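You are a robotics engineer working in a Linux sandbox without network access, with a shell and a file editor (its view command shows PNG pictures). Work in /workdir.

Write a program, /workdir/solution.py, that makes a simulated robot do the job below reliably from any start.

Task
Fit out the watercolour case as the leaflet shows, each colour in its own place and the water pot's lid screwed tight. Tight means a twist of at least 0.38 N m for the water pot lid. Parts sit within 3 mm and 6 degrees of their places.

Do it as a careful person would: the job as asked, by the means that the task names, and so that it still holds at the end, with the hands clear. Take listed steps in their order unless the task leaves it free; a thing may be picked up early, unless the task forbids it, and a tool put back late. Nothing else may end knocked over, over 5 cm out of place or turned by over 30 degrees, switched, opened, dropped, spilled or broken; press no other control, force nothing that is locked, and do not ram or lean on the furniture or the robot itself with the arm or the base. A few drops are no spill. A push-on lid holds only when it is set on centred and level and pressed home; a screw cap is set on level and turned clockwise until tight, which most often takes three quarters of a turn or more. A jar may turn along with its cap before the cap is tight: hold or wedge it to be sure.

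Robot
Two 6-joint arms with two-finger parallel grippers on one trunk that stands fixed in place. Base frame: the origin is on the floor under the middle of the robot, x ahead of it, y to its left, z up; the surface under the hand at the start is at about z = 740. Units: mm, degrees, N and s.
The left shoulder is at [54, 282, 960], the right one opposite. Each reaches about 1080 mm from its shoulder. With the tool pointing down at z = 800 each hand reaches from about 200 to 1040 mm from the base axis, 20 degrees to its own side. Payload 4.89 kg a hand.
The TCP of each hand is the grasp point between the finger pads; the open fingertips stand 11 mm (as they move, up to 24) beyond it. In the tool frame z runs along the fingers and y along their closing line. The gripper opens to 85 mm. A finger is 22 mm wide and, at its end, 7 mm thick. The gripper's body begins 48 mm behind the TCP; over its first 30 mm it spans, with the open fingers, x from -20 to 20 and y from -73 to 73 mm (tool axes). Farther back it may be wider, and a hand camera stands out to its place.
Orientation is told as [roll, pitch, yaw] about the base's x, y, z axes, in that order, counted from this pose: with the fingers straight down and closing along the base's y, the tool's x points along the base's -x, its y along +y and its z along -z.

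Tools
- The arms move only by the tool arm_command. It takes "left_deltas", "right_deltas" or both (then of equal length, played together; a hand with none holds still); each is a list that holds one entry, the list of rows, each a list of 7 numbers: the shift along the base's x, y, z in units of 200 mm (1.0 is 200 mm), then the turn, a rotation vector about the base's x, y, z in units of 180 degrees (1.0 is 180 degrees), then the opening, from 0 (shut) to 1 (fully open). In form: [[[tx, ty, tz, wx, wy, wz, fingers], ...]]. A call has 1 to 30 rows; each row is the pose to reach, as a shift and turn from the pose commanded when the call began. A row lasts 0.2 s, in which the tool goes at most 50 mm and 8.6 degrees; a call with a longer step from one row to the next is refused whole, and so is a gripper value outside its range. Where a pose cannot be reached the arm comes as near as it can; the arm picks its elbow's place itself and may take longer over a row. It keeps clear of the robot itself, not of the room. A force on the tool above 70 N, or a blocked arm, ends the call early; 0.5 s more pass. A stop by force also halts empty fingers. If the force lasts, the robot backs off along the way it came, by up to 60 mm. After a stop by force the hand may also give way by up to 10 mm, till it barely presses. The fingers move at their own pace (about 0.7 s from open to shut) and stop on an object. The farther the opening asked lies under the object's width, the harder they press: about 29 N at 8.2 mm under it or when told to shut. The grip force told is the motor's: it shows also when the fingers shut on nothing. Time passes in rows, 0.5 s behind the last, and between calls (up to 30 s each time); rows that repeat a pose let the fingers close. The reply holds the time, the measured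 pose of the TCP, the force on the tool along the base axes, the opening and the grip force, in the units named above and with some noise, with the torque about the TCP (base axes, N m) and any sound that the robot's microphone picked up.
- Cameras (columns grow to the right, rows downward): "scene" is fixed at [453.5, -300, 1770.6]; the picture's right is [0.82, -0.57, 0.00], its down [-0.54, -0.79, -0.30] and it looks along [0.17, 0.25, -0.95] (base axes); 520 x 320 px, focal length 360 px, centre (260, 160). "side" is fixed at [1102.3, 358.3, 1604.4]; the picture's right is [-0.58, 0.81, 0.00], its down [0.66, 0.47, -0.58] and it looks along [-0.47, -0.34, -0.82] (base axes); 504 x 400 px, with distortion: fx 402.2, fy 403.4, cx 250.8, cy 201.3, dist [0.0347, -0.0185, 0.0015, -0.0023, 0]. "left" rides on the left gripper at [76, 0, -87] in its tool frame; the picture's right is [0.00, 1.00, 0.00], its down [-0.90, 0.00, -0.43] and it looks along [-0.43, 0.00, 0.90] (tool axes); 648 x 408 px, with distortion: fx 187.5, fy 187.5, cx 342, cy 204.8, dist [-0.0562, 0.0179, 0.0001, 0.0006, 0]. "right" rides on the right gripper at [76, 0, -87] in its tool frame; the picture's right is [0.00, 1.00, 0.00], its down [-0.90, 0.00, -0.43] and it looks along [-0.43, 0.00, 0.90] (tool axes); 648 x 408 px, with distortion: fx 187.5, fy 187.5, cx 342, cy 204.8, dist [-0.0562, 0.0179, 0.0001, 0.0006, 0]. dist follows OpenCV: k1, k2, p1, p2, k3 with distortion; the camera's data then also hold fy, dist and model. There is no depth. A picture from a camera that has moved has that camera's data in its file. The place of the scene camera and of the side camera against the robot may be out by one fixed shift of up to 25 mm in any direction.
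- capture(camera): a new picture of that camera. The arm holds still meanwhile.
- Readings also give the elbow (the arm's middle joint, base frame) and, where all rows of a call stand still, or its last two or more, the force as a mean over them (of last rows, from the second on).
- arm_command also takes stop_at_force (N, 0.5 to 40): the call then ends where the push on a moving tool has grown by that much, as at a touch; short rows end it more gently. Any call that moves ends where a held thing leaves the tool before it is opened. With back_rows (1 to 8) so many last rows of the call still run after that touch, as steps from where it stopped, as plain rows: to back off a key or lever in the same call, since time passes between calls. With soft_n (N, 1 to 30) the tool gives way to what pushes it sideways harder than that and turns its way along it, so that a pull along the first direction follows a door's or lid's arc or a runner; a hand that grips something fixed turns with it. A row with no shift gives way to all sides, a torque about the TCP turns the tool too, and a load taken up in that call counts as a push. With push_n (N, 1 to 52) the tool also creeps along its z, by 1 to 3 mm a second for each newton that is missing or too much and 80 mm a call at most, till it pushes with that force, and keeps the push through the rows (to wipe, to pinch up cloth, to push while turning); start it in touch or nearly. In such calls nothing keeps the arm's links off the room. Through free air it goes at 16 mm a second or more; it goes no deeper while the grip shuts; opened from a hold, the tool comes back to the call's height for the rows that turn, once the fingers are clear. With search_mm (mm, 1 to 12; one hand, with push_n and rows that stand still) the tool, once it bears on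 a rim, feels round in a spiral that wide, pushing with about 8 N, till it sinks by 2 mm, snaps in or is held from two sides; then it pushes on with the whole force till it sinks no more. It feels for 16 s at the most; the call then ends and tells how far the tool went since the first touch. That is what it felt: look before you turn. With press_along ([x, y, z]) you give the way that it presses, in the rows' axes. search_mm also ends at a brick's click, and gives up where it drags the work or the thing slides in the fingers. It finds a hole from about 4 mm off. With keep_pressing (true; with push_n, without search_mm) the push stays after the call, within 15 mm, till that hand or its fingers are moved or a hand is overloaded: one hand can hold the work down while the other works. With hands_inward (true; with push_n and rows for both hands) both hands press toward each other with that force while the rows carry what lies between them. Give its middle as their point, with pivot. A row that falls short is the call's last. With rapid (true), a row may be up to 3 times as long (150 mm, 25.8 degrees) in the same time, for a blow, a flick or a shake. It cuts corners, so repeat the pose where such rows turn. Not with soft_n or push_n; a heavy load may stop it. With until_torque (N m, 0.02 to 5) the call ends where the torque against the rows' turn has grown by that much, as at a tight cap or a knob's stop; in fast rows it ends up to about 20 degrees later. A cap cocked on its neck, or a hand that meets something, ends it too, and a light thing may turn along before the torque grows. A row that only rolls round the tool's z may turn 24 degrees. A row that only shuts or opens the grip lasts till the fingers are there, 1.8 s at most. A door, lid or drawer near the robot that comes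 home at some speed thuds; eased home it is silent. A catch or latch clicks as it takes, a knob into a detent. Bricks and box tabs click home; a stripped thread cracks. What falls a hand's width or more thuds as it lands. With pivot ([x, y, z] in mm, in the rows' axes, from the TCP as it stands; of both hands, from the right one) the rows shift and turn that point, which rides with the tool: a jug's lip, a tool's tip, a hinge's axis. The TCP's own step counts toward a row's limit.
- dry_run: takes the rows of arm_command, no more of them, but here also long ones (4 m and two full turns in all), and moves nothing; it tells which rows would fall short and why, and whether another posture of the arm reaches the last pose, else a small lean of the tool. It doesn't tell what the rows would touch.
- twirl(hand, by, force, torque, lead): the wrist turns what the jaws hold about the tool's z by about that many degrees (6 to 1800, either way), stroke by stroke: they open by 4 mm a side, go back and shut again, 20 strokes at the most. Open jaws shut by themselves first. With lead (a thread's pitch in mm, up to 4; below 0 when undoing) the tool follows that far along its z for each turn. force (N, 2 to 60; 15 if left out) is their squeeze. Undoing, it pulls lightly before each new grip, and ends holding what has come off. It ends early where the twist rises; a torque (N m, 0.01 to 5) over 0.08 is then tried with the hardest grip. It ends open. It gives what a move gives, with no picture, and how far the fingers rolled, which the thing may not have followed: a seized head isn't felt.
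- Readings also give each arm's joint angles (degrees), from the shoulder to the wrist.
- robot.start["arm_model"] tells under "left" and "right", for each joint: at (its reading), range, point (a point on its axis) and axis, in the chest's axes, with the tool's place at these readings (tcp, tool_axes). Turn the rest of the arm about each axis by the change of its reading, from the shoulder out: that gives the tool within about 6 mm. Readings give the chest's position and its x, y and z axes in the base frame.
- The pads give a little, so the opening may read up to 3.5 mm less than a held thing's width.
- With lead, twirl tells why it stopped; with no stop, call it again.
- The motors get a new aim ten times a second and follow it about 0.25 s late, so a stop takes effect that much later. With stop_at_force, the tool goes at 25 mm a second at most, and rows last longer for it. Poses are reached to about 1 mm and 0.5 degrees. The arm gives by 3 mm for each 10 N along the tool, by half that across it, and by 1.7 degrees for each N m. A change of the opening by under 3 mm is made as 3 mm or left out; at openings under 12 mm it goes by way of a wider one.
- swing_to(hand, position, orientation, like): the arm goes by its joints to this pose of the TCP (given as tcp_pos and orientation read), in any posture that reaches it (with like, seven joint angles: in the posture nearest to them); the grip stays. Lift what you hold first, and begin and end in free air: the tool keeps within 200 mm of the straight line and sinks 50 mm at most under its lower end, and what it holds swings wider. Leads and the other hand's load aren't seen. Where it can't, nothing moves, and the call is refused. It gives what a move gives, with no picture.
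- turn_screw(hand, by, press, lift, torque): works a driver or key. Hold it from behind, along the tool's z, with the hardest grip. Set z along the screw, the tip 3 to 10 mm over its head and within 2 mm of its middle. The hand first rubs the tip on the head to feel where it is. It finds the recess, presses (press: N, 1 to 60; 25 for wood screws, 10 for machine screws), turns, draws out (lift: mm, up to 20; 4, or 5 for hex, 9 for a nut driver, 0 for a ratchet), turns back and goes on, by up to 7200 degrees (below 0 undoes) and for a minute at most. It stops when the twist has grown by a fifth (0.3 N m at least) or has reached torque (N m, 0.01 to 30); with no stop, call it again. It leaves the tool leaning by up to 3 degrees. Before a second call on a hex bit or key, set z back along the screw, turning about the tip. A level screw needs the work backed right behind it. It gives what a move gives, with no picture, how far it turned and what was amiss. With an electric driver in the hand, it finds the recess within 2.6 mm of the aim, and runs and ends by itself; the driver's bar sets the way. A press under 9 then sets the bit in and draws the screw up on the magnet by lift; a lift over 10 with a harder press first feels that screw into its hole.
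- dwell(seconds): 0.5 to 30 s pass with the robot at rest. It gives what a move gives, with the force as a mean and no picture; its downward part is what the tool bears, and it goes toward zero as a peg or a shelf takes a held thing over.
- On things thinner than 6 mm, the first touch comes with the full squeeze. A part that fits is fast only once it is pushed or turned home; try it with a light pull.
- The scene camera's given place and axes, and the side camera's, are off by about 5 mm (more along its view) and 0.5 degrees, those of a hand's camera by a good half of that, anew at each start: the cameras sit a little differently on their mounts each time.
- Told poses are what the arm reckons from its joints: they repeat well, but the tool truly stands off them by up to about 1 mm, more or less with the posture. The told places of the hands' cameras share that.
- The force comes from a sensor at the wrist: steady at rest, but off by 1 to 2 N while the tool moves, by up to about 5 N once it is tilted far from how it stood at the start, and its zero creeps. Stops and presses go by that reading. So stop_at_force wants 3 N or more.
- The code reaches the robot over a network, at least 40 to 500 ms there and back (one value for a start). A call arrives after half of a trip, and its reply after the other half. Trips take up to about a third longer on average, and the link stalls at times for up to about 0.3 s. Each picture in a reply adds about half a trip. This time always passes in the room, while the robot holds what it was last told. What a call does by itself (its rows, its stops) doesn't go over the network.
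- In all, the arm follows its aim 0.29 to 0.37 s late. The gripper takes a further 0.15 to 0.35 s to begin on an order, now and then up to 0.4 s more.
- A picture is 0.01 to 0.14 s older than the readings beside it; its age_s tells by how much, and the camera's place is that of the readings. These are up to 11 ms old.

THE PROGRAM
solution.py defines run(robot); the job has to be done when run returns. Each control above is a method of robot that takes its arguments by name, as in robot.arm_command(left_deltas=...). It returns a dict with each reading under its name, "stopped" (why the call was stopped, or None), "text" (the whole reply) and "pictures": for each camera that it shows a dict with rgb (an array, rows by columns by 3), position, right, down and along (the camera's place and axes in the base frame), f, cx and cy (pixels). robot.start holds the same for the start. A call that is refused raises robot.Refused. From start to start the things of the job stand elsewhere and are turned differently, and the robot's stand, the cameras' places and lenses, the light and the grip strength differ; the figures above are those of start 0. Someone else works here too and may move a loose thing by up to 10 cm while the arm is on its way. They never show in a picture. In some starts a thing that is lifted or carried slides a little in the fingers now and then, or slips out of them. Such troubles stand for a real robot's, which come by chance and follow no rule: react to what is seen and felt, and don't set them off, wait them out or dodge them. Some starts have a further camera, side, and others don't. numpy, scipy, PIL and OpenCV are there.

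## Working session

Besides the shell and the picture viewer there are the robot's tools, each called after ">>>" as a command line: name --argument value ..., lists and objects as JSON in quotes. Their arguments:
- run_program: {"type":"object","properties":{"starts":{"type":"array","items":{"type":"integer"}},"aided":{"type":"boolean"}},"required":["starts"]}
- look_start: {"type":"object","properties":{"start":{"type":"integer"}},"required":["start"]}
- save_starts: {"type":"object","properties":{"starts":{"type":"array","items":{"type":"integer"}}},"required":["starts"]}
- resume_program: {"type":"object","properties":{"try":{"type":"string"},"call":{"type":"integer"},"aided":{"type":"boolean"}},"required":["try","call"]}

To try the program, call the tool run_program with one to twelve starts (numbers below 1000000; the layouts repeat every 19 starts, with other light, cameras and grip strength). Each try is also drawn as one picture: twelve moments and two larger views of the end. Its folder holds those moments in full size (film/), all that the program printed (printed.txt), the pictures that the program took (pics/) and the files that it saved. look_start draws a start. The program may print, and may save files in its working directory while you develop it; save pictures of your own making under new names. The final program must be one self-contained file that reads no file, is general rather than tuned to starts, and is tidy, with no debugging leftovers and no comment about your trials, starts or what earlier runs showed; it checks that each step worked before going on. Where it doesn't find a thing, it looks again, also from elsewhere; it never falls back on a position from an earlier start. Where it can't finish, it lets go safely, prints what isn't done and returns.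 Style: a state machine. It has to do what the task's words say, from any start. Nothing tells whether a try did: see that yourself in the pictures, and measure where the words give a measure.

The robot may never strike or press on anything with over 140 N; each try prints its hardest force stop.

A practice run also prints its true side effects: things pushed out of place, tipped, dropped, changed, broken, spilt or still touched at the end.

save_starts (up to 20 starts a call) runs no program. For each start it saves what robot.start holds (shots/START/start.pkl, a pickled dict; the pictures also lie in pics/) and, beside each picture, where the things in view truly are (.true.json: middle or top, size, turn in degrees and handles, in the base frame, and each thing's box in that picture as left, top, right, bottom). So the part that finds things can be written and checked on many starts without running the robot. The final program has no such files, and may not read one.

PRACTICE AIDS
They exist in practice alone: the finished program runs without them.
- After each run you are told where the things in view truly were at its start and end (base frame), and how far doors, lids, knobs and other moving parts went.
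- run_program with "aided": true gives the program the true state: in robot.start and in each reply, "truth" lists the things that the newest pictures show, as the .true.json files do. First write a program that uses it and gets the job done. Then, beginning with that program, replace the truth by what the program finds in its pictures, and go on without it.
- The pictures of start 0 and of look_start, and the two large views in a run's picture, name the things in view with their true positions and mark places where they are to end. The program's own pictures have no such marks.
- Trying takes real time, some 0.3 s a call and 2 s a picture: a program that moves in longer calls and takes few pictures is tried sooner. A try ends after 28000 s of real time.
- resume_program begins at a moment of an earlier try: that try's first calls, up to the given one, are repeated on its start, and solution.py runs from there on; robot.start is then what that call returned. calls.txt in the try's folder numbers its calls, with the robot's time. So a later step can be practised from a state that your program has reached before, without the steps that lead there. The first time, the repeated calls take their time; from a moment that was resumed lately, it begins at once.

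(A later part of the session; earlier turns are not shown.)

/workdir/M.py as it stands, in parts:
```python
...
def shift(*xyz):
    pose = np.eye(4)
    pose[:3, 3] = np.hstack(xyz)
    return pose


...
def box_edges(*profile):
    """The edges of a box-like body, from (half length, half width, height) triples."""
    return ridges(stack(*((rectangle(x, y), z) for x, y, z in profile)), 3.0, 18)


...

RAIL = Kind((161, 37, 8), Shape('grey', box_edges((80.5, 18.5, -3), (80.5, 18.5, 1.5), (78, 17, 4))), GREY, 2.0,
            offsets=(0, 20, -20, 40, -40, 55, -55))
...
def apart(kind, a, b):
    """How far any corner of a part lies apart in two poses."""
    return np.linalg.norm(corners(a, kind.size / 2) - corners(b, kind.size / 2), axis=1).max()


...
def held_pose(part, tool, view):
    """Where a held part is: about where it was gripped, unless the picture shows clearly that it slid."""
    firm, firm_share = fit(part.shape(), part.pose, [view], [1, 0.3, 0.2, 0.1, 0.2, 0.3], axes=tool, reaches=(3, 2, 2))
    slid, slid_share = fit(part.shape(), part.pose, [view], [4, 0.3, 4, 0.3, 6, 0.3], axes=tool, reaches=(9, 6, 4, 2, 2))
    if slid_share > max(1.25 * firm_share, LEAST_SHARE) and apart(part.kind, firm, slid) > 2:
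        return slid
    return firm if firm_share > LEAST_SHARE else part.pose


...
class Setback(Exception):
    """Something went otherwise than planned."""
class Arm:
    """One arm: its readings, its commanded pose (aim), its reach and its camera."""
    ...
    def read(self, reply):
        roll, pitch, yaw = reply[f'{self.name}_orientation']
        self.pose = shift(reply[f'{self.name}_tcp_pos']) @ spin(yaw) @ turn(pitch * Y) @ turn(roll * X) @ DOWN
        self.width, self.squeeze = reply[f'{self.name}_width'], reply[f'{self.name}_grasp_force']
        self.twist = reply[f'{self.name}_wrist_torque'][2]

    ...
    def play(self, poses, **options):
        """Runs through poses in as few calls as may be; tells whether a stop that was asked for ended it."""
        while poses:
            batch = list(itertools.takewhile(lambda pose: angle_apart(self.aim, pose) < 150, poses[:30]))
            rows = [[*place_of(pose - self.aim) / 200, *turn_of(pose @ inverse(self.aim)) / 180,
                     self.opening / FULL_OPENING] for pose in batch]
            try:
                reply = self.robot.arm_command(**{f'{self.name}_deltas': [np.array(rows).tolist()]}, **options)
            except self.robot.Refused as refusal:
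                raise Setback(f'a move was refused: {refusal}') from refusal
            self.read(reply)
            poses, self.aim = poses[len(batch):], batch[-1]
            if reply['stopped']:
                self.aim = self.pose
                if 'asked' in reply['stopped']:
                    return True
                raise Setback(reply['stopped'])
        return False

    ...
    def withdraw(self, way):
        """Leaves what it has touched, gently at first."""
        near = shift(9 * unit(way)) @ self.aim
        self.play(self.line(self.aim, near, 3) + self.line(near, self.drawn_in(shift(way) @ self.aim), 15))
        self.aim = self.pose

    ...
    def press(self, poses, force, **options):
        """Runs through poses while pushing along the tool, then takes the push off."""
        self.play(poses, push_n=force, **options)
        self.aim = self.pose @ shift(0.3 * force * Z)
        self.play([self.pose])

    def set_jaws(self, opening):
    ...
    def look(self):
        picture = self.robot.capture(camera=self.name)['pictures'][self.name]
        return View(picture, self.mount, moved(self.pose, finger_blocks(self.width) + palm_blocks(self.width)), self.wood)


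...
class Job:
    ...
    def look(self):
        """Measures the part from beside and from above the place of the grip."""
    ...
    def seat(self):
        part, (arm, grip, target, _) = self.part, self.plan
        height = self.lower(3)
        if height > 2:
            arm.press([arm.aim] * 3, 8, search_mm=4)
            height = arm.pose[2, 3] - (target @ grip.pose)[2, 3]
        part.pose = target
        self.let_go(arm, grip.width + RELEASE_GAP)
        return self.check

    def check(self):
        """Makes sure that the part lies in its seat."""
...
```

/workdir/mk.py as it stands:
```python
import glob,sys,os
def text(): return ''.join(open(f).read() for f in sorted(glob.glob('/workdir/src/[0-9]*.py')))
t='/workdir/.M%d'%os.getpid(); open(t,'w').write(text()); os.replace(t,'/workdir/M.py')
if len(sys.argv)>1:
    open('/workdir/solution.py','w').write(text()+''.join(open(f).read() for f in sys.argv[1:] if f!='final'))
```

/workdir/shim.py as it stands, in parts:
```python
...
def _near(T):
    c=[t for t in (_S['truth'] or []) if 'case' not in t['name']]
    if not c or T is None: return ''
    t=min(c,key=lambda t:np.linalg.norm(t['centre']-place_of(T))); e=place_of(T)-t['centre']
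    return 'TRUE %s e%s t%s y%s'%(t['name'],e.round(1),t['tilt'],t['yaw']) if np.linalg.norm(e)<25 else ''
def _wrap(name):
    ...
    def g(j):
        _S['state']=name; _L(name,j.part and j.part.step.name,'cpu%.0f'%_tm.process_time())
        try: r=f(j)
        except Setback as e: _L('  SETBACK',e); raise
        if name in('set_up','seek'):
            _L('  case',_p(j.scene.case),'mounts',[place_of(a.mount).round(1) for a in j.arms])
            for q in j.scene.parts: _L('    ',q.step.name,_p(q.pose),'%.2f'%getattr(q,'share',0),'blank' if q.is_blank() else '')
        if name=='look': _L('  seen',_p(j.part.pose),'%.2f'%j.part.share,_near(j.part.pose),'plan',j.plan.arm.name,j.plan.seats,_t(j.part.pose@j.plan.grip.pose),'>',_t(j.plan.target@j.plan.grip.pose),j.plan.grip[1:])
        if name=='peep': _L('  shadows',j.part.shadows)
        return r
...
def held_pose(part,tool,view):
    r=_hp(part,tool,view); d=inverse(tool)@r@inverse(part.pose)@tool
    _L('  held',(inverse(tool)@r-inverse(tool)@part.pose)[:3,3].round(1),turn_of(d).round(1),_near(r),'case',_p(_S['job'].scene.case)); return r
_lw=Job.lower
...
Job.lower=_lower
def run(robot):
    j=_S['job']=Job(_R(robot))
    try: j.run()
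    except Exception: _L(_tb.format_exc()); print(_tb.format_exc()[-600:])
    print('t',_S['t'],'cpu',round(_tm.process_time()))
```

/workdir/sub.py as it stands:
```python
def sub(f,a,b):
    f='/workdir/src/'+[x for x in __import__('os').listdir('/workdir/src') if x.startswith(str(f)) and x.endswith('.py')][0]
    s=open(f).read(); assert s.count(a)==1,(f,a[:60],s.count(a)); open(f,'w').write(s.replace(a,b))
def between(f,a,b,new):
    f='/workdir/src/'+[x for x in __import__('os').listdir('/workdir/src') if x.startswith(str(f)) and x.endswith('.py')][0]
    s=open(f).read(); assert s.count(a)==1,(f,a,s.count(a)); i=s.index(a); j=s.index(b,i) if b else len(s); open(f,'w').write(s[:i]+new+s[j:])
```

```bash
cd /workdir && export OMP_NUM_THREADS=1 && python - <<'E'
from sub import *
sub(3,"box_edges((80.5, 18.5, -3), (80.5, 18.5, 1.5), (78, 17, 4))","box_edges((80.5, 18.5, 1), (80.5, 18.5, 2.5), (78, 17, 5))")
E
python s15.py | tail -1; python s15.py | grep -o 't[1-9]\.[0-9]' | wc -l;  grep -v '#' runs/012_start0/log.txt | cut -c1-210 | sed 's/np.float64//g' | awk '$1>178 && $1<1000' | grep -v '^ *[0-9.]*      ' | grep -E 'seen|held|height|SETB|shad' | head -90
```

```text
 [-0.06  0.14  0.33  0.    0.74] [1.31 0.74 0.07 0.   0.09]
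0
 184.6   seen (836.6 186.5 756.2|t0.0 y52.9) 0.72 TRUE white paint pan e[-0.4  0.5  0.2] t0 y53.0 plan left False (833.3 189.0 779.5|t10.0 h-37.1) > (799.1 215.4 779.5|t10.0 h0.4) ((19.0), (
 199.9   height 0.1
 207.0   seen (802.3 215.5 756.2|t0.0 y90.7) 0.63 TRUE white paint pan e[-0.7  0.5  0.2] t0 y90.0 plan left False (802.3 215.5 779.9|t0.0 h0.7) > (803.2 215.4 779.9|t0.0 h0.4) ((19.0), (33.0
 211.5   shadows [np.float32(0.12179166), None]
 217.1   seen (570.5 194.6 749.7|t90.0 y171.1) 0.67 TRUE teal paint pan e[0.5 0.6 0.7] t90 y118.0 plan left False (562.7 195.8 771.4|t20.0 h-8.9) > (644.1 117.5 773.8|t50.0 h-29.6) ((30.0), 
 233.6   height -1.7
 242.3   seen (803.0 216.1 756.2|t0.0 y90.2) 0.73 TRUE white paint pan e[-0.   1.1  0.2] t0 y90.0 plan left True (803.0 216.1 779.2|t0.0 h-89.8) > (810.3 60.7 790.3|t0.0 h-89.9) ((30.0), (44
 252.8   held [0. 0. 0.] [ 0. -0.  0.] TRUE white paint pan e[-0.2  0.5  0.2] t1 y91.0 case (766.1 -59.8 749.2|t0.0 y0.4)
 257.3   height -0.3
 265.4   seen (666.3 285.5 756.2|t0.0 y30.7) 0.80 TRUE yellow paint pan e[ 0.3 -0.5  0.2] t0 y30.0 plan left True (666.3 285.5 779.2|t0.0 h-149.3) > (810.5 35.0 790.3|t0.0 h-89.6) ((30.0), (
 276.6   held [0. 0. 0.] [ 0. -0. -0.] TRUE yellow paint pan e[-0.8  0.4 -0.7] t1 y90.0 case (766.1 -60.1 749.2|t0.0 y0.4)
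 281.4   height -0.8
 289.0   seen (788.7 123.9 756.2|t0.0 y14.3) 0.73 TRUE orange paint pan e[-0.3  0.9  0.2] t0 y-166.0 plan left False (788.7 123.9 779.9|t0.0 h-75.7) > (803.5 171.4 779.9|t0.0 h0.4) ((19.0), 
 305.6   height 0.1
 314.6   seen (804.0 170.6 756.2|t0.0 y90.7) 0.71 TRUE orange paint pan e[-1.  -0.4  0.2] t0 y-90.0 plan left True (804.0 170.6 779.2|t0.0 h90.7) > (810.6 8.7 790.3|t0.0 h90.4) ((30.0), (44.
 325.2   held [ 0.4 -0.1  0.1] [-0. -0.  0.] TRUE orange paint pan e[-0.3 -0.8  0.1] t1 y-90.0 case (765.0 -59.8 749.2|t0.0 y0.5)
 330.1   height 0.2
 337.3   seen (674.4 195.5 756.2|t0.0 y73.0) 0.75 TRUE red paint pan e[-0.6 -0.5  0.2] t0 y-107.0 plan left True (674.4 195.5 779.2|t0.0 h73.0) > (809.7 -16.9 790.3|t0.0 h90.5) ((30.0), (44.
 348.1   held [0.4 0.1 0. ] [ 0. -0. -0.] TRUE red paint pan e[-0.4 -0.3  0.7] t0 y-89.0 case (764.7 -60.0 749.2|t0.0 y0.6)
 353.0   height 0.4
 361.2   seen (590.9 304.2 756.2|t0.0 y145.0) 0.79 TRUE pink paint pan e[-0.1 -0.8  0.2] t0 y-35.0 plan left True (590.9 304.2 779.2|t0.0 h145.0) > (809.6 -43.0 790.3|t0.0 h90.6) ((30.0), (4
 372.9   held [0.3 0.1 0. ] [0. 0. 0.] TRUE pink paint pan e[-0.2 -0.5  0.2] t1 y-90.0 case (764.7 -60.3 749.2|t0.0 y0.4)
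 377.8   height -0.3
 387.1   seen (647.9 366.2 756.2|t0.0 y0.1) 0.77 TRUE purple paint pan e[-1.1  0.2  0.2] t0 y-180.0 plan left True (647.9 366.2 779.2|t0.0 h0.1) > (809.7 -69.5 790.3|t0.0 h-89.6) ((30.0), (4
 399.5   held [-0.1  0.2 -0. ] [ 0. -0. -0.] TRUE purple paint pan e[ 0.1 -0.1 -0.5] t3 y90.0 case (765.4 -60.4 749.2|t0.0 y0.3)
 403.9   height 1.7
 412.2   seen (713.3 262.0 756.2|t0.0 y159.7) 0.78 TRUE blue paint pan e[-0.7  0.   0.2] t0 y160.0 plan left True (713.3 262.0 779.2|t0.0 h-20.3) > (748.9 60.0 790.2|t0.0 h-89.7) ((30.0), (4
 423.8   held [0.3 0.3 0. ] [ 0. -0.  0.] TRUE blue paint pan e[-0.1  1.   0.7] t0 y91.0 case (766.1 -59.4 749.2|t0.0 y0.3)
 428.6   height -3.0
 437.0   seen (630.6 125.3 756.2|t0.0 y150.5) 0.76 TRUE teal paint pan e[-0.4  0.3  0.2] t0 y150.0 plan left True (630.6 125.3 779.2|t0.0 h-29.5) > (749.6 35.0 790.2|t0.0 h-89.7) ((30.0), (4
 448.2   held [0.2 0.2 0. ] [0. 0. 0.] TRUE teal paint pan e[0.3 0.5 0.2] t0 y91.0 case (766.3 -59.7 749.2|t0.0 y0.5)
 453.1   height -2.4
 461.7   seen (582.6 257.6 752.8|t24.8 y104.9) 0.87 TRUE green paint pan e[-0.4 -0.4 -0.2] t27 y104.0 plan left True (573.0 258.6 773.7|t24.8 h-75.1) > (749.6 8.7 790.2|t0.0 h-89.5) ((30.0), np.float6
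 472.9   held [-0.4  0.2 -0. ] [-0.  -0.   0.1] TRUE green paint pan e[ 0.1  0.4 -1.1] t5 y90.0 case (765.8 -60.5 749.2|t0.0 y0.3)
 477.0   height 4.5
 503.3   seen (709.4 354.7 756.2|t0.0 y29.8) 0.77 TRUE beige paint pan e[ 0.4 -0.3  0.2] t0 y-151.0 plan left True (709.4 354.7 779.2|t0.0 h-150.2) > (749.5 -18.1 790.2|t0.0 h-89.7) ((30.0), np.float6
 514.7   held [0. 0. 0.] [0. 0. 0.] TRUE beige paint pan e[-0.6  1.  -0. ] t0 y-90.0 case (766.0 -59.5 749.2|t0.0 y0.4)
 517.5   height 12.4
 545.7   seen (805.0 308.8 756.2|t0.0 y11.7) 0.81 TRUE brown paint pan e[-1.  -0.2  0.2] t0 y12.0 plan left True (805.0 308.8 779.2|t0.0 h11.7) > (749.9 -43.2 790.2|t0.0 h-89.6) ((30.0), (44
 558.1   held [ 0.1  0.4 -0. ] [ 0. -0.  0.] TRUE brown paint pan e[-0.   1.6  0.5] t0 y-90.0 case (765.4 -60.1 749.2|t0.0 y0.2)
 561.1   height 8.4
 566.4   SETBACK stopped in row 3 (left hand): it sank and bears again, or is held from two sides; the commanded pose is now the measured one
 576.0   height 0.1
 584.0   seen (753.9 170.3 756.2|t0.0 y0.2) 0.69 TRUE brown paint pan e[-1.1  0.3  0.2] t0 y0.0 plan left True (753.9 170.3 779.2|t0.0 h0.2) > (749.3 -43.7 790.2|t0.0 h-89.8) ((30.0), (44.0)
 597.1   held [0.7 0.4 0. ] [-0.  -0.   0.1] TRUE brown paint pan e[0.4 1.6 0.6] t0 y-90.0 case (765.5 -60.3 749.2|t0.0 y0.1)
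 601.0   height 3.6
 628.6   seen (820.4 355.9 756.2|t0.0 y67.5) 0.75 TRUE black paint pan e[ 0.4 -0.1  0.2] t0 y68.0 plan left True (820.4 355.9 779.2|t0.0 h-112.5) > (749.5 -69.9 790.2|t0.0 h-89.9) ((30.0), (
 640.5   held [0.7 0.3 0. ] [ 0. -0.  0.] TRUE black paint pan e[-0.   0.5  0.5] t1 y90.0 case (765.6 -60.5 749.2|t0.0 y0.2)
 643.6   height 8.4
 675.1   seen (830.6 -260.5 759.2|t0.0 y-0.2) 0.84  plan right True (830.6 -260.5 780.0|t0.0 h-0.2) > (811.8 -116.6 788.1|t0.0 h0.2) ((26.0), (40.0))
 685.8   held [-0.3  0.2 -0. ] [ 0.  -0.   0.1]  case (766.4 -60.6 749.2|t0.0 y-0.0)
 690.7   height 0.2
 701.1   seen (834.7 -445.4 756.7|t0.0 y106.3) 0.62 TRUE china mixing dish e[ 0.7 -0.4  0.7] t0 y-73.0 plan right True (834.7 -445.4 777.7|t0.0 h-73.7) > (749.3 -148.8 785.7|t0.0 h-90.0) ((40.0), np.f
 712.2   held [-2.   0.5  2.8] [0.  0.7 0.1] TRUE china mixing dish e[ 0.8 -2.5 -1.8] t0 y-90.0 case (765.7 -60.7 749.2|t0.0 y0.0)
 715.0   height 10.2
 740.7   seen (810.6 -367.8 770.2|t0.0 y-1.9) 0.89  plan right True (810.6 -367.8 785.8|t0.0 h-91.9) > (811.8 -174.9 793.9|t0.0 h0.0) ((38.6), (52.6))
 753.6   held [ 0.3 -0.2  0. ] [-0. -0. -0.]  case (766.2 -60.5 749.2|t0.0 y-0.0)
 757.9   height 2.5
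 769.4   SETBACK stopped in row 3 (right hand): it sank and bears again, or is held from two sides; the commanded pose is now the measured one
 777.5   height -0.4
 784.8   seen (681.7 -291.9 770.2|t0.0 y83.1) 0.85  plan right True (681.7 -291.9 785.8|t0.0 h-6.9) > (812.1 -174.7 793.9|t0.0 h-0.0) ((38.6), (52.6))
 795.5   held [-0.6 -0.1 -0. ] [-0. -0. -0.]  case (766.2 -60.3 749.2|t0.0 y0.0)
 800.4   height -0.0
 807.2   seen (773.2 -286.6 755.7|t0.0 y10.5) 0.59  plan right True (773.2 -286.6 774.6|t0.0 h-4.5) > (812.2 -174.4 824.6|t0.0 h110.0) ((40.6), (54.6))
 819.4   held [ 2.1 -0.2 -2. ] [ 0.  -0.8  0. ]  case (765.9 -60.7 749.2|t0.0 y-0.1)
 819.4   SETBACK it slid too far in the fingers
 829.4   height 1.7
 836.5   seen (807.6 -291.0 755.7|t0.0 y2.7) 0.63  plan right True (807.6 -291.0 774.6|t0.0 h-12.3) > (811.8 -175.1 824.6|t0.0 h109.9) ((40.6), (54.6))
 849.2   held [ 2.5 -0.1 -2. ] [ 0.  -0.5  0. ]  case (765.5 -60.8 749.2|t0.0 y-0.0)
 849.2   SETBACK it slid too far in the fingers
 859.1   height 2.3
 866.5   seen (807.7 -291.4 755.7|t0.0 y-83.9) 0.69  plan right True (807.7 -291.4 774.6|t0.0 h-8.9) > (811.6 -175.2 824.6|t0.0 h110.0) ((40.6), (54.6))
 879.0   held [ 3.2  0.1 -2.7] [0. 0. 0.]  case (765.7 -61.1 749.2|t0.0 y-0.0)
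 879.0   SETBACK it slid too far in the fingers
 888.6   height 2.3
 895.6   seen (808.6 -290.8 755.7|t0.0 y-88.4) 0.62  plan right True (808.6 -290.8 774.6|t0.0 h-13.4) > (811.7 -175.3 824.6|t0.0 h110.0) ((40.6), (54.6))
 908.4   held [ 2.7 -0.1 -3. ] [ 0.  -1.4  0. ]  case (765.5 -60.7 749.2|t0.0 y-0.1)
 908.4   SETBACK it slid too far in the fingers
 918.2   height 1.6
 925.0   seen (809.8 -291.9 755.7|t0.0 y-90.5) 0.62  plan right True (809.8 -291.9 774.6|t0.0 h-15.5) > (811.4 -174.9 824.6|t0.0 h109.9) ((40.6), (54.6))
 937.7   held [ 2.4 -0.  -2.9] [-0.  -1.3  0. ]  case (765.6 -60.8 749.2|t0.0 y-0.1)
 937.7   SETBACK it slid too far in the fingers
 947.1   height 3.2
 954.0   seen (808.1 -291.3 755.7|t0.0 y-89.3) 0.69  plan right True (808.1 -291.3 774.6|t0.0 h-14.3) > (811.5 -175.1 824.6|t0.0 h109.9) ((40.6), (54.6))
 966.6   held [ 3.4 -0.  -2.8] [-0.  -0.4  0. ]  case (765.7 -60.9 749.2|t0.0 y-0.0)
 966.6   SETBACK it slid too far in the fingers
 976.2   height 2.8
 983.5   seen (808.7 -291.2 755.7|t0.0 y-90.5) 0.65  plan right True (808.7 -291.2 774.6|t0.0 h-15.5) > (811.6 -175.2 824.6|t0.0 h110.0) ((40.6), (54.6))
 995.9   held [ 2.2 -0.1 -2.1] [ 0.  -0.4  0. ]  case (765.9 -60.6 749.2|t0.0 y-0.1)
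 995.9   SETBACK it slid too far in the fingers
```

```bash
cd /workdir && grep -h -A2 -B2 search_mm runs/012_start0/log.txt runs/012_start2/log.txt | cut -c1-330 | sed 's/T \[[^]]*\]//' | head -48
```

```text
 477.0    #302 l 14 {'stop_at_force': 4} o20 [749.0, 8.5, 794.7] [0.1, 0.2, -89.7] F [-0.4, -0.1, 0.5]  w 29.9 25.9 stopped in row 11 (left hand): the force on the tool changed by as much as was asked; the commanded pose now lies on the row's line, as far along as the tool got 
 477.0   height 4.5
 494.3    #303 l 3 {'push_n': 8, 'search_mm': 4} o20 [751.7, 0.7, 790.5] [-0.6, -0.5, -89.8] F [3.1, 2.4, 7.0]  w 29.9 26.5  
 495.2    #304 l 1  o20 [749.9, -0.1, 790.5] [-0.8, -0.5, -89.7] F [0.9, 1.1, 2.7]  w 29.9 26.4  
 496.8    #305 l 2  o37 [749.5, -0.2, 789.1] [-0.8, -0.5, -89.7] F [-0.7, -0.5, -0.1]  w 37.1 0.1  
--
 517.5    #319 l 14 {'stop_at_force': 4} o20 [750.3, -17.3, 802.6] [-0.3, 0.0, -89.7] F [-0.5, 0.0, -0.3]  w 29.9 25.8 stopped in row 4 (left hand): the force on the tool changed by as much as was asked; the commanded pose now lies on the row's line, as far along as the tool got 
 517.5   height 12.4
 535.2    #320 l 3 {'push_n': 8, 'search_mm': 4} o20 [754.9, -21.3, 792.3] [-0.8, -0.2, -89.8] F [-4.0, 2.5, 8.2]  w 29.9 25.5  
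 536.1    #321 l 1  o20 [755.1, -21.6, 792.4] [-0.7, -0.3, -89.7] F [-0.4, 1.2, 3.3]  w 29.9 25.5  
 538.1    #322 l 2  o37 [755.2, -21.6, 792.5] [-0.8, -0.3, -89.7] F [-0.4, -0.6, -0.3]  w 37.1 0.0  
--
 561.1    #336 l 14 {'stop_at_force': 4} o20 [749.5, -43.8, 798.6] [0.0, 0.0, -89.4] F [-0.7, -0.5, 0.9]  w 29.9 25.7 stopped in row 5 (left hand): the force on the tool changed by as much as was asked; the commanded pose now lies on the row's line, as far along as the tool got 
 561.1   height 8.4
 566.4    #337 l 3 {'push_n': 8, 'search_mm': 4} o20 [751.0, -43.2, 793.5] [0.0, 0.0, -89.4] F [-0.9, -0.1, 1.5]  w 29.9 25.9 stopped in row 3 (left hand): it sank and bears again, or is held from two sides; the commanded pose is now the measured one 
 566.4   SETBACK stopped in row 3 (left hand): it sank and bears again, or is held from two sides; the commanded pose is now the measured one
 566.4 recover brown pan cpu19
--
 601.0    #355 l 14 {'stop_at_force': 4} o20 [749.2, -44.6, 793.9] [0.2, -0.3, -89.8] F [-0.4, -0.2, 1.1]  w 29.9 26.0 stopped in row 10 (left hand): the force on the tool changed by as much as was asked; the commanded pose now lies on the row's line, as far along as the tool got 
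 601.0   height 3.6
 618.3    #356 l 3 {'push_n': 8, 'search_mm': 4} o20 [746.2, -44.4, 793.5] [0.2, -0.2, -89.6] F [1.8, 2.6, 7.2]  w 29.9 26.0  
 619.2    #357 l 1  o20 [746.1, -44.7, 793.6] [0.5, -0.2, -90.3] F [3.1, 2.2, 3.3]  w 29.9 25.8  
 621.4    #358 l 2  o37 [746.2, -44.7, 793.7] [0.5, -0.2, -90.3] F [-0.5, -0.1, 0.2]  w 37.1 0.2  
--
 643.6    #372 l 14 {'stop_at_force': 4} o20 [748.9, -70.9, 798.7] [0.0, 0.4, -90.1] F [-1.2, 0.0, 1.1]  w 29.9 26.6 stopped in row 6 (left hand): the force on the tool changed by as much as was asked; the commanded pose now lies on the row's line, as far along as the tool got 
 643.6   height 8.4
 661.3    #373 l 3 {'push_n': 8, 'search_mm': 4} o20 [746.2, -69.3, 794.7] [0.2, 0.2, -87.6] F [2.8, 4.1, 8.9]  w 29.9 25.4  
 662.2    #374 l 1  o20 [746.1, -69.7, 794.9] [0.4, 0.1, -88.5] F [3.3, 1.3, 3.2]  w 29.9 26.1  
 664.2    #375 l 2  o37 [746.2, -69.7, 795.1] [0.5, 0.1, -88.5] F [-0.4, -0.2, -0.6]  w 37.1 0.0  
--
 715.0    #405 r 14 {'stop_at_force': 4} o30 [749.0, -146.7, 798.6] [-0.1, -0.7, -90.2] F [0.6, 0.2, 0.9]  w 40.0 26.4 stopped in row 5 (right hand): the force on the tool changed by as much as was asked; the commanded pose now lies on the row's line, as far along as the tool got 
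 715.0   height 10.2
 732.4    #406 r 3 {'push_n': 8, 'search_mm': 4} o30 [749.2, -146.6, 797.9] [0.2, -0.4, -90.8] F [-0.1, 1.1, 7.5]  w 40.0 26.7  
 733.3    #407 r 1  o30 [748.3, -147.5, 798.1] [0.1, -0.6, -90.4] F [1.7, 0.4, 2.4]  w 40.0 26.9  
 734.8    #408 r 2  o47 [748.2, -147.5, 796.4] [0.1, -0.6, -89.9] F [0.8, 0.4, -0.5]  w 46.8 0.0  
--
 757.9    #422 r 14 {'stop_at_force': 4} o29 [812.3, -174.4, 796.4] [0.4, -0.1, 0.0] F [-0.1, 0.0, -0.5]  w 36.0 22.7 stopped in row 12 (right hand): the force on the tool changed by as much as was asked; the commanded pose now lies on the row's line, as far along as the tool got 
 757.9   height 2.5
 769.4    #423 r 3 {'push_n': 8, 'search_mm': 4} o29 [812.4, -173.5, 793.4] [-0.5, 0.2, 0.0] F [0.7, -1.3, 0.2]  w 35.3 16.8 stopped in row 3 (right hand): it sank and bears again, or is held from two sides; the commanded pose is now the measured one 
 769.4   SETBACK stopped in row 3 (right hand): it sank and bears again, or is held from two sides; the commanded pose is now the measured one
 769.4 recover water pot cpu21
--
 134.1    #85 r 14 {'stop_at_force': 4} o27 [699.4, 85.4, 787.2] [0.0, 0.0, -89.7] F [0.2, 0.1, 0.1]  w 36.7 38.9 stopped in row 8 (right hand): the force on the tool changed by as much as was asked; the commanded pose now lies on the row's line, as far along as the tool got 
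 134.1   height 5.0
 141.9    #86 r 3 {'push_n': 8, 'search_mm': 4} o27 [699.1, 80.5, 781.8] [0.0, -0.6, -90.1] F [0.9, 0.6, 0.4]  w 36.7 39.9 stopped in row 3 (right hand): it sank and bears again, or is held from two sides; the commanded pose is now the measured one 
 141.9   SETBACK stopped in row 3 (right hand): it sank and bears again, or is held from two sides; the commanded pose is now the measured one
 141.9 recover front rail cpu11
```

```bash
cd /workdir && export OMP_NUM_THREADS=1 && python - <<'E'
from sub import *
sub(7,"if 'asked' in reply['stopped']:","if 'asked' in reply['stopped'] or 'search_mm' in options and 'sank' in reply['stopped']:")
sub(7,"""        self.play(poses, push_n=force, **options)
        self.aim = self.pose @ shift(0.3 * force * Z)
        self.play([self.pose])
""","""        if not self.play(poses, push_n=force, **options):
            self.aim = self.pose @ shift(0.3 * force * Z)
            self.play([self.pose])
""")
sub(5,"apart(part.kind, firm, slid) > 2:","apart(part.kind, firm, slid) > 5:")
sub(5,"[1, 0.3, 0.2, 0.1, 0.2, 0.3], axes=tool","[0.2, 0.2, 0.1, 0.1, 0.2, 0.3], axes=tool")
sub(9,"""            height = arm.pose[2, 3] - (target @ grip.pose)[2, 3]
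        part.pose = target
""","""            height = arm.pose[2, 3] - (target @ grip.pose)[2, 3]
        if height > 2.5:
            arm.withdraw(30 * Z)
            raise Setback('it does not go into its seat')
        part.pose = target
""")
s=open('shim.py').read()
s=s.replace("_near(r),'case'","_near(r),'unslid',_near(part.pose).split('e[')[-1].split(']')[0],'case'")
s=s.replace("def run(robot):","""_wd=Arm.withdraw
def _withdraw(a,way):
    if _S['state']=='take' and _S['job'].holding: _S['state']='gripped'; a.look()
    _wd(a,way)
Arm.withdraw=_withdraw
def run(robot):""")
s=s.replace("j.plan.grip[1:])","'w%.0f/%.0f'%j.plan.grip[1:])")
open('shim.py','w').write(s)
E
python mk.py shim.py; cat > lg.sh <<'E'
#!/bin/bash
# lg.sh RUN [regex]
grep -v '   #' /workdir/runs/$1/log.txt | grep -v '^ *[0-9.]*      ' | grep -E "${2:-.}" | cut -c1-${3:-200}
E
chmod +x lg.sh
```

```text
(no output)
```

>>> run_program --starts '[0,2,4,5]' --aided true

```text
start 0: the program ran to its end; ended at 895 s after 523 calls; force stops 0; side effects: none; picture: runs/013_start0/film.png
truly, at the start (base frame, mm): watercolour case middle [765.0, -60.0, 760.0], turned -90.0 degrees; pan rail middle [630.0, -345.0, 753.0], turned -90.0 degrees; white paint pan middle [837.0, 186.0, 756.0], turned 53.0 degrees; yellow paint pan middle [666.0, 286.0, 756.0], turned 30.0 degrees; orange paint pan middle [789.0, 123.0, 756.0], turned -166.0 degrees; red paint pan middle [675.0, 196.0, 756.0], turned -107.0 degrees; pink paint pan middle [591.0, 305.0, 756.0], turned -35.0 degrees; purple paint pan middle [649.0, 366.0, 756.0], turned -180.0 degrees; pan rail middle [700.0, -345.0, 753.0], turned -90.0 degrees; blue paint pan middle [714.0, 262.0, 756.0], turned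 160.0 degrees; teal paint pan middle [570.0, 194.0, 749.0], turned 118.0 degrees; green paint pan middle [583.0, 258.0, 753.0], turned 105.0 degrees; beige paint pan middle [709.0, 355.0, 756.0], turned -151.0 degrees; brown paint pan middle [806.0, 309.0, 756.0], turned 12.0 degrees; black paint pan middle [820.0, 356.0, 756.0], turned 68.0 degrees; china mixing dish middle [834.0, -445.0, 756.0], turned -73.0 degrees
truly, at the end (base frame, mm): watercolour case middle [765.0, -60.0, 760.0], turned -90.0 degrees; pan rail middle [750.0, -5.0, 761.0], turned -90.0 degrees; white paint pan middle [810.0, 59.0, 767.0], turned -90.0 degrees; yellow paint pan middle [810.0, 34.0, 767.0], turned 90.0 degrees; orange paint pan middle [810.0, 8.0, 767.0], turned -90.0 degrees; red paint pan middle [810.0, -18.0, 767.0], turned -90.0 degrees; pink paint pan middle [810.0, -44.0, 767.0], turned -90.0 degrees; purple paint pan middle [810.0, -70.0, 767.0], turned 90.0 degrees; pan rail middle [810.0, -5.0, 761.0], turned -90.0 degrees; blue paint pan middle [749.0, 59.0, 767.0], turned 90.0 degrees; teal paint pan middle [749.0, 34.0, 767.0], turned -90.0 degrees; green paint pan middle [750.0, 8.0, 767.0], turned 90.0 degrees; beige paint pan middle [750.0, -18.0, 767.0], turned -89.0 degrees; brown paint pan middle [749.0, -44.0, 767.0], turned -89.0 degrees; black paint pan middle [750.0, -69.0, 767.0], turned 90.0 degrees; china mixing dish middle [749.0, -148.0, 764.0], turned -90.0 degrees
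The case is fitted out.
t 895.3 cpu 22

start 2: the program ran to its end; ended at 890 s after 525 calls; force stops 0; side effects: none; picture: runs/013_start2/film.png
truly, at the start (base frame, mm): watercolour case middle [715.0, -10.0, 760.0], turned -90.0 degrees; pan rail middle [587.0, -360.0, 753.0], turned -83.0 degrees; white paint pan middle [543.0, 397.0, 756.0], turned -116.0 degrees; yellow paint pan middle [718.0, 177.0, 756.0], turned 119.0 degrees; orange paint pan middle [690.0, 415.0, 756.0], turned 35.0 degrees; red paint pan middle [522.0, 268.0, 751.0], turned -147.0 degrees; pink paint pan middle [608.0, 322.0, 756.0], turned -84.0 degrees; purple paint pan middle [762.0, 291.0, 756.0], turned -97.0 degrees; pan rail middle [650.0, -295.0, 753.0], turned -90.0 degrees; blue paint pan middle [579.0, 126.0, 756.0], turned 159.0 degrees; teal paint pan middle [640.0, 205.0, 756.0], turned 130.0 degrees; green paint pan middle [639.0, 429.0, 752.0], turned -177.0 degrees; beige paint pan middle [795.0, 398.0, 756.0], turned -90.0 degrees; brown paint pan middle [726.0, 243.0, 756.0], turned 101.0 degrees; black paint pan middle [794.0, 185.0, 756.0], turned 69.0 degrees; china mixing dish middle [785.0, -433.0, 756.0], turned 174.0 degrees
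truly, at the end (base frame, mm): watercolour case middle [715.0, -10.0, 760.0], turned -90.0 degrees; pan rail middle [761.0, 45.0, 761.0], turned -90.0 degrees; white paint pan middle [761.0, 110.0, 767.0], turned -90.0 degrees; yellow paint pan middle [761.0, 84.0, 767.0], turned 90.0 degrees; orange paint pan middle [761.0, 58.0, 767.0], turned -90.0 degrees; red paint pan middle [760.0, 32.0, 767.0], turned 90.0 degrees; pink paint pan middle [760.0, 6.0, 767.0], turned -90.0 degrees; purple paint pan middle [760.0, -20.0, 767.0], turned -90.0 degrees; pan rail middle [699.0, 46.0, 761.0], turned -90.0 degrees; blue paint pan middle [699.0, 110.0, 767.0], turned 90.0 degrees; teal paint pan middle [700.0, 85.0, 767.0], turned 90.0 degrees; green paint pan middle [699.0, 58.0, 767.0], turned 90.0 degrees; beige paint pan middle [699.0, 33.0, 767.0], turned -90.0 degrees; brown paint pan middle [699.0, 7.0, 767.0], turned 90.0 degrees; black paint pan middle [699.0, -19.0, 767.0], turned 90.0 degrees; china mixing dish middle [698.0, -99.0, 764.0], turned -90.0 degrees
Setback with the shut water pot: the pot does not hang on its lid
Not done: shut water pot, brush.
t 890.2 cpu 28

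start 4: the program ran to its end; ended at 886 s after 519 calls; force stops 0; side effects: none; picture: runs/013_start4/film.png
truly, at the start (base frame, mm): watercolour case middle [815.0, -10.0, 760.0], turned -90.0 degrees; pan rail middle [669.0, -364.0, 753.0], turned -111.0 degrees; white paint pan middle [720.0, 412.0, 756.0], turned -85.0 degrees; yellow paint pan middle [873.0, 264.0, 756.0], turned 173.0 degrees; orange paint pan middle [799.0, 218.0, 756.0], turned 79.0 degrees; red paint pan middle [620.0, 106.0, 749.0], turned -19.0 degrees; pink paint pan middle [703.0, 475.0, 747.0], turned -4.0 degrees; purple paint pan middle [727.0, 239.0, 756.0], turned -117.0 degrees; pan rail middle [750.0, -295.0, 753.0], turned -90.0 degrees; blue paint pan middle [668.0, 174.0, 756.0], turned -102.0 degrees; teal paint pan middle [724.0, 333.0, 756.0], turned 140.0 degrees; green paint pan middle [822.0, 445.0, 747.0], turned 78.0 degrees; beige paint pan middle [759.0, 455.0, 747.0], turned 67.0 degrees; brown paint pan middle [649.0, 237.0, 756.0], turned -16.0 degrees; black paint pan middle [685.0, 299.0, 756.0], turned -2.0 degrees; china mixing dish middle [891.0, -422.0, 756.0], turned 9.0 degrees
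truly, at the end (base frame, mm): watercolour case middle [815.0, -10.0, 760.0], turned -90.0 degrees; pan rail middle [799.0, 46.0, 761.0], turned -90.0 degrees; white paint pan middle [860.0, 110.0, 767.0], turned -90.0 degrees; yellow paint pan middle [860.0, 84.0, 767.0], turned 90.0 degrees; orange paint pan middle [859.0, 58.0, 767.0], turned 90.0 degrees; red paint pan middle [859.0, 32.0, 767.0], turned -90.0 degrees; pink paint pan middle [860.0, 7.0, 767.0], turned -90.0 degrees; purple paint pan middle [859.0, -19.0, 767.0], turned 90.0 degrees; pan rail middle [860.0, 46.0, 761.0], turned -90.0 degrees; blue paint pan middle [799.0, 111.0, 767.0], turned -90.0 degrees; teal paint pan middle [799.0, 85.0, 767.0], turned 90.0 degrees; green paint pan middle [800.0, 59.0, 767.0], turned 90.0 degrees; beige paint pan middle [799.0, 34.0, 767.0], turned 90.0 degrees; brown paint pan middle [799.0, 8.0, 767.0], turned -90.0 degrees; black paint pan middle [798.0, -18.0, 767.0], turned -91.0 degrees; china mixing dish middle [798.0, -97.0, 764.0], turned 90.0 degrees
Setback with the sponge: the grip missed
Setback with the dish: it slid too far in the fingers
The case is fitted out.
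t 886.0 cpu 22

start 5: the program ran to its end; ended at 936 s after 547 calls; force stops 0; side effects: none; picture: runs/013_start5/film.png
truly, at the start (base frame, mm): watercolour case middle [715.0, -10.0, 760.0], turned -90.0 degrees; pan rail middle [580.0, -295.0, 753.0], turned -90.0 degrees; white paint pan middle [521.0, 423.0, 749.0], turned 50.0 degrees; yellow paint pan middle [803.0, 366.0, 756.0], turned -88.0 degrees; orange paint pan middle [732.0, 408.0, 756.0], turned 140.0 degrees; red paint pan middle [770.0, 252.0, 756.0], turned -141.0 degrees; pink paint pan middle [593.0, 351.0, 756.0], turned -55.0 degrees; purple paint pan middle [702.0, 329.0, 756.0], turned -47.0 degrees; pan rail middle [650.0, -295.0, 753.0], turned -90.0 degrees; blue paint pan middle [696.0, 266.0, 756.0], turned 67.0 degrees; teal paint pan middle [531.0, 94.0, 752.0], turned -112.0 degrees; green paint pan middle [532.0, 312.0, 753.0], turned 43.0 degrees; beige paint pan middle [740.0, 497.0, 747.0], turned 74.0 degrees; brown paint pan middle [571.0, 475.0, 747.0], turned 94.0 degrees; black paint pan middle [626.0, 444.0, 749.0], turned -133.0 degrees; china mixing dish middle [669.0, -434.0, 756.0], turned 24.0 degrees
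truly, at the end (base frame, mm): watercolour case middle [713.0, -9.0, 760.0], turned -90.0 degrees; pan rail middle [696.0, 46.0, 761.0], turned -90.0 degrees; white paint pan middle [758.0, 112.0, 767.0], turned 90.0 degrees; yellow paint pan middle [758.0, 86.0, 767.0], turned -90.0 degrees; orange paint pan middle [758.0, 60.0, 767.0], turned 90.0 degrees; red paint pan middle [758.0, 34.0, 767.0], turned -90.0 degrees; pink paint pan middle [758.0, 8.0, 767.0], turned -89.0 degrees; purple paint pan middle [758.0, -17.0, 767.0], turned -90.0 degrees; pan rail middle [758.0, 47.0, 761.0], turned -90.0 degrees; blue paint pan middle [696.0, 110.0, 767.0], turned 91.0 degrees; teal paint pan middle [696.0, 85.0, 767.0], turned -90.0 degrees; green paint pan middle [696.0, 59.0, 767.0], turned -90.0 degrees; beige paint pan middle [697.0, 33.0, 767.0], turned 90.0 degrees; brown paint pan middle [696.0, 8.0, 767.0], turned 90.0 degrees; black paint pan middle [697.0, -18.0, 767.0], turned -90.0 degrees; china mixing dish middle [696.0, -98.0, 764.0], turned 90.0 degrees
Setback with the back rail: it is not where it was seen
Setback with the black pan: the fingers met something
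Setback with the black pan: the fingers met something
Setback with the black pan: the fingers met something
The case is fitted out.
t 935.6 cpu 24
```

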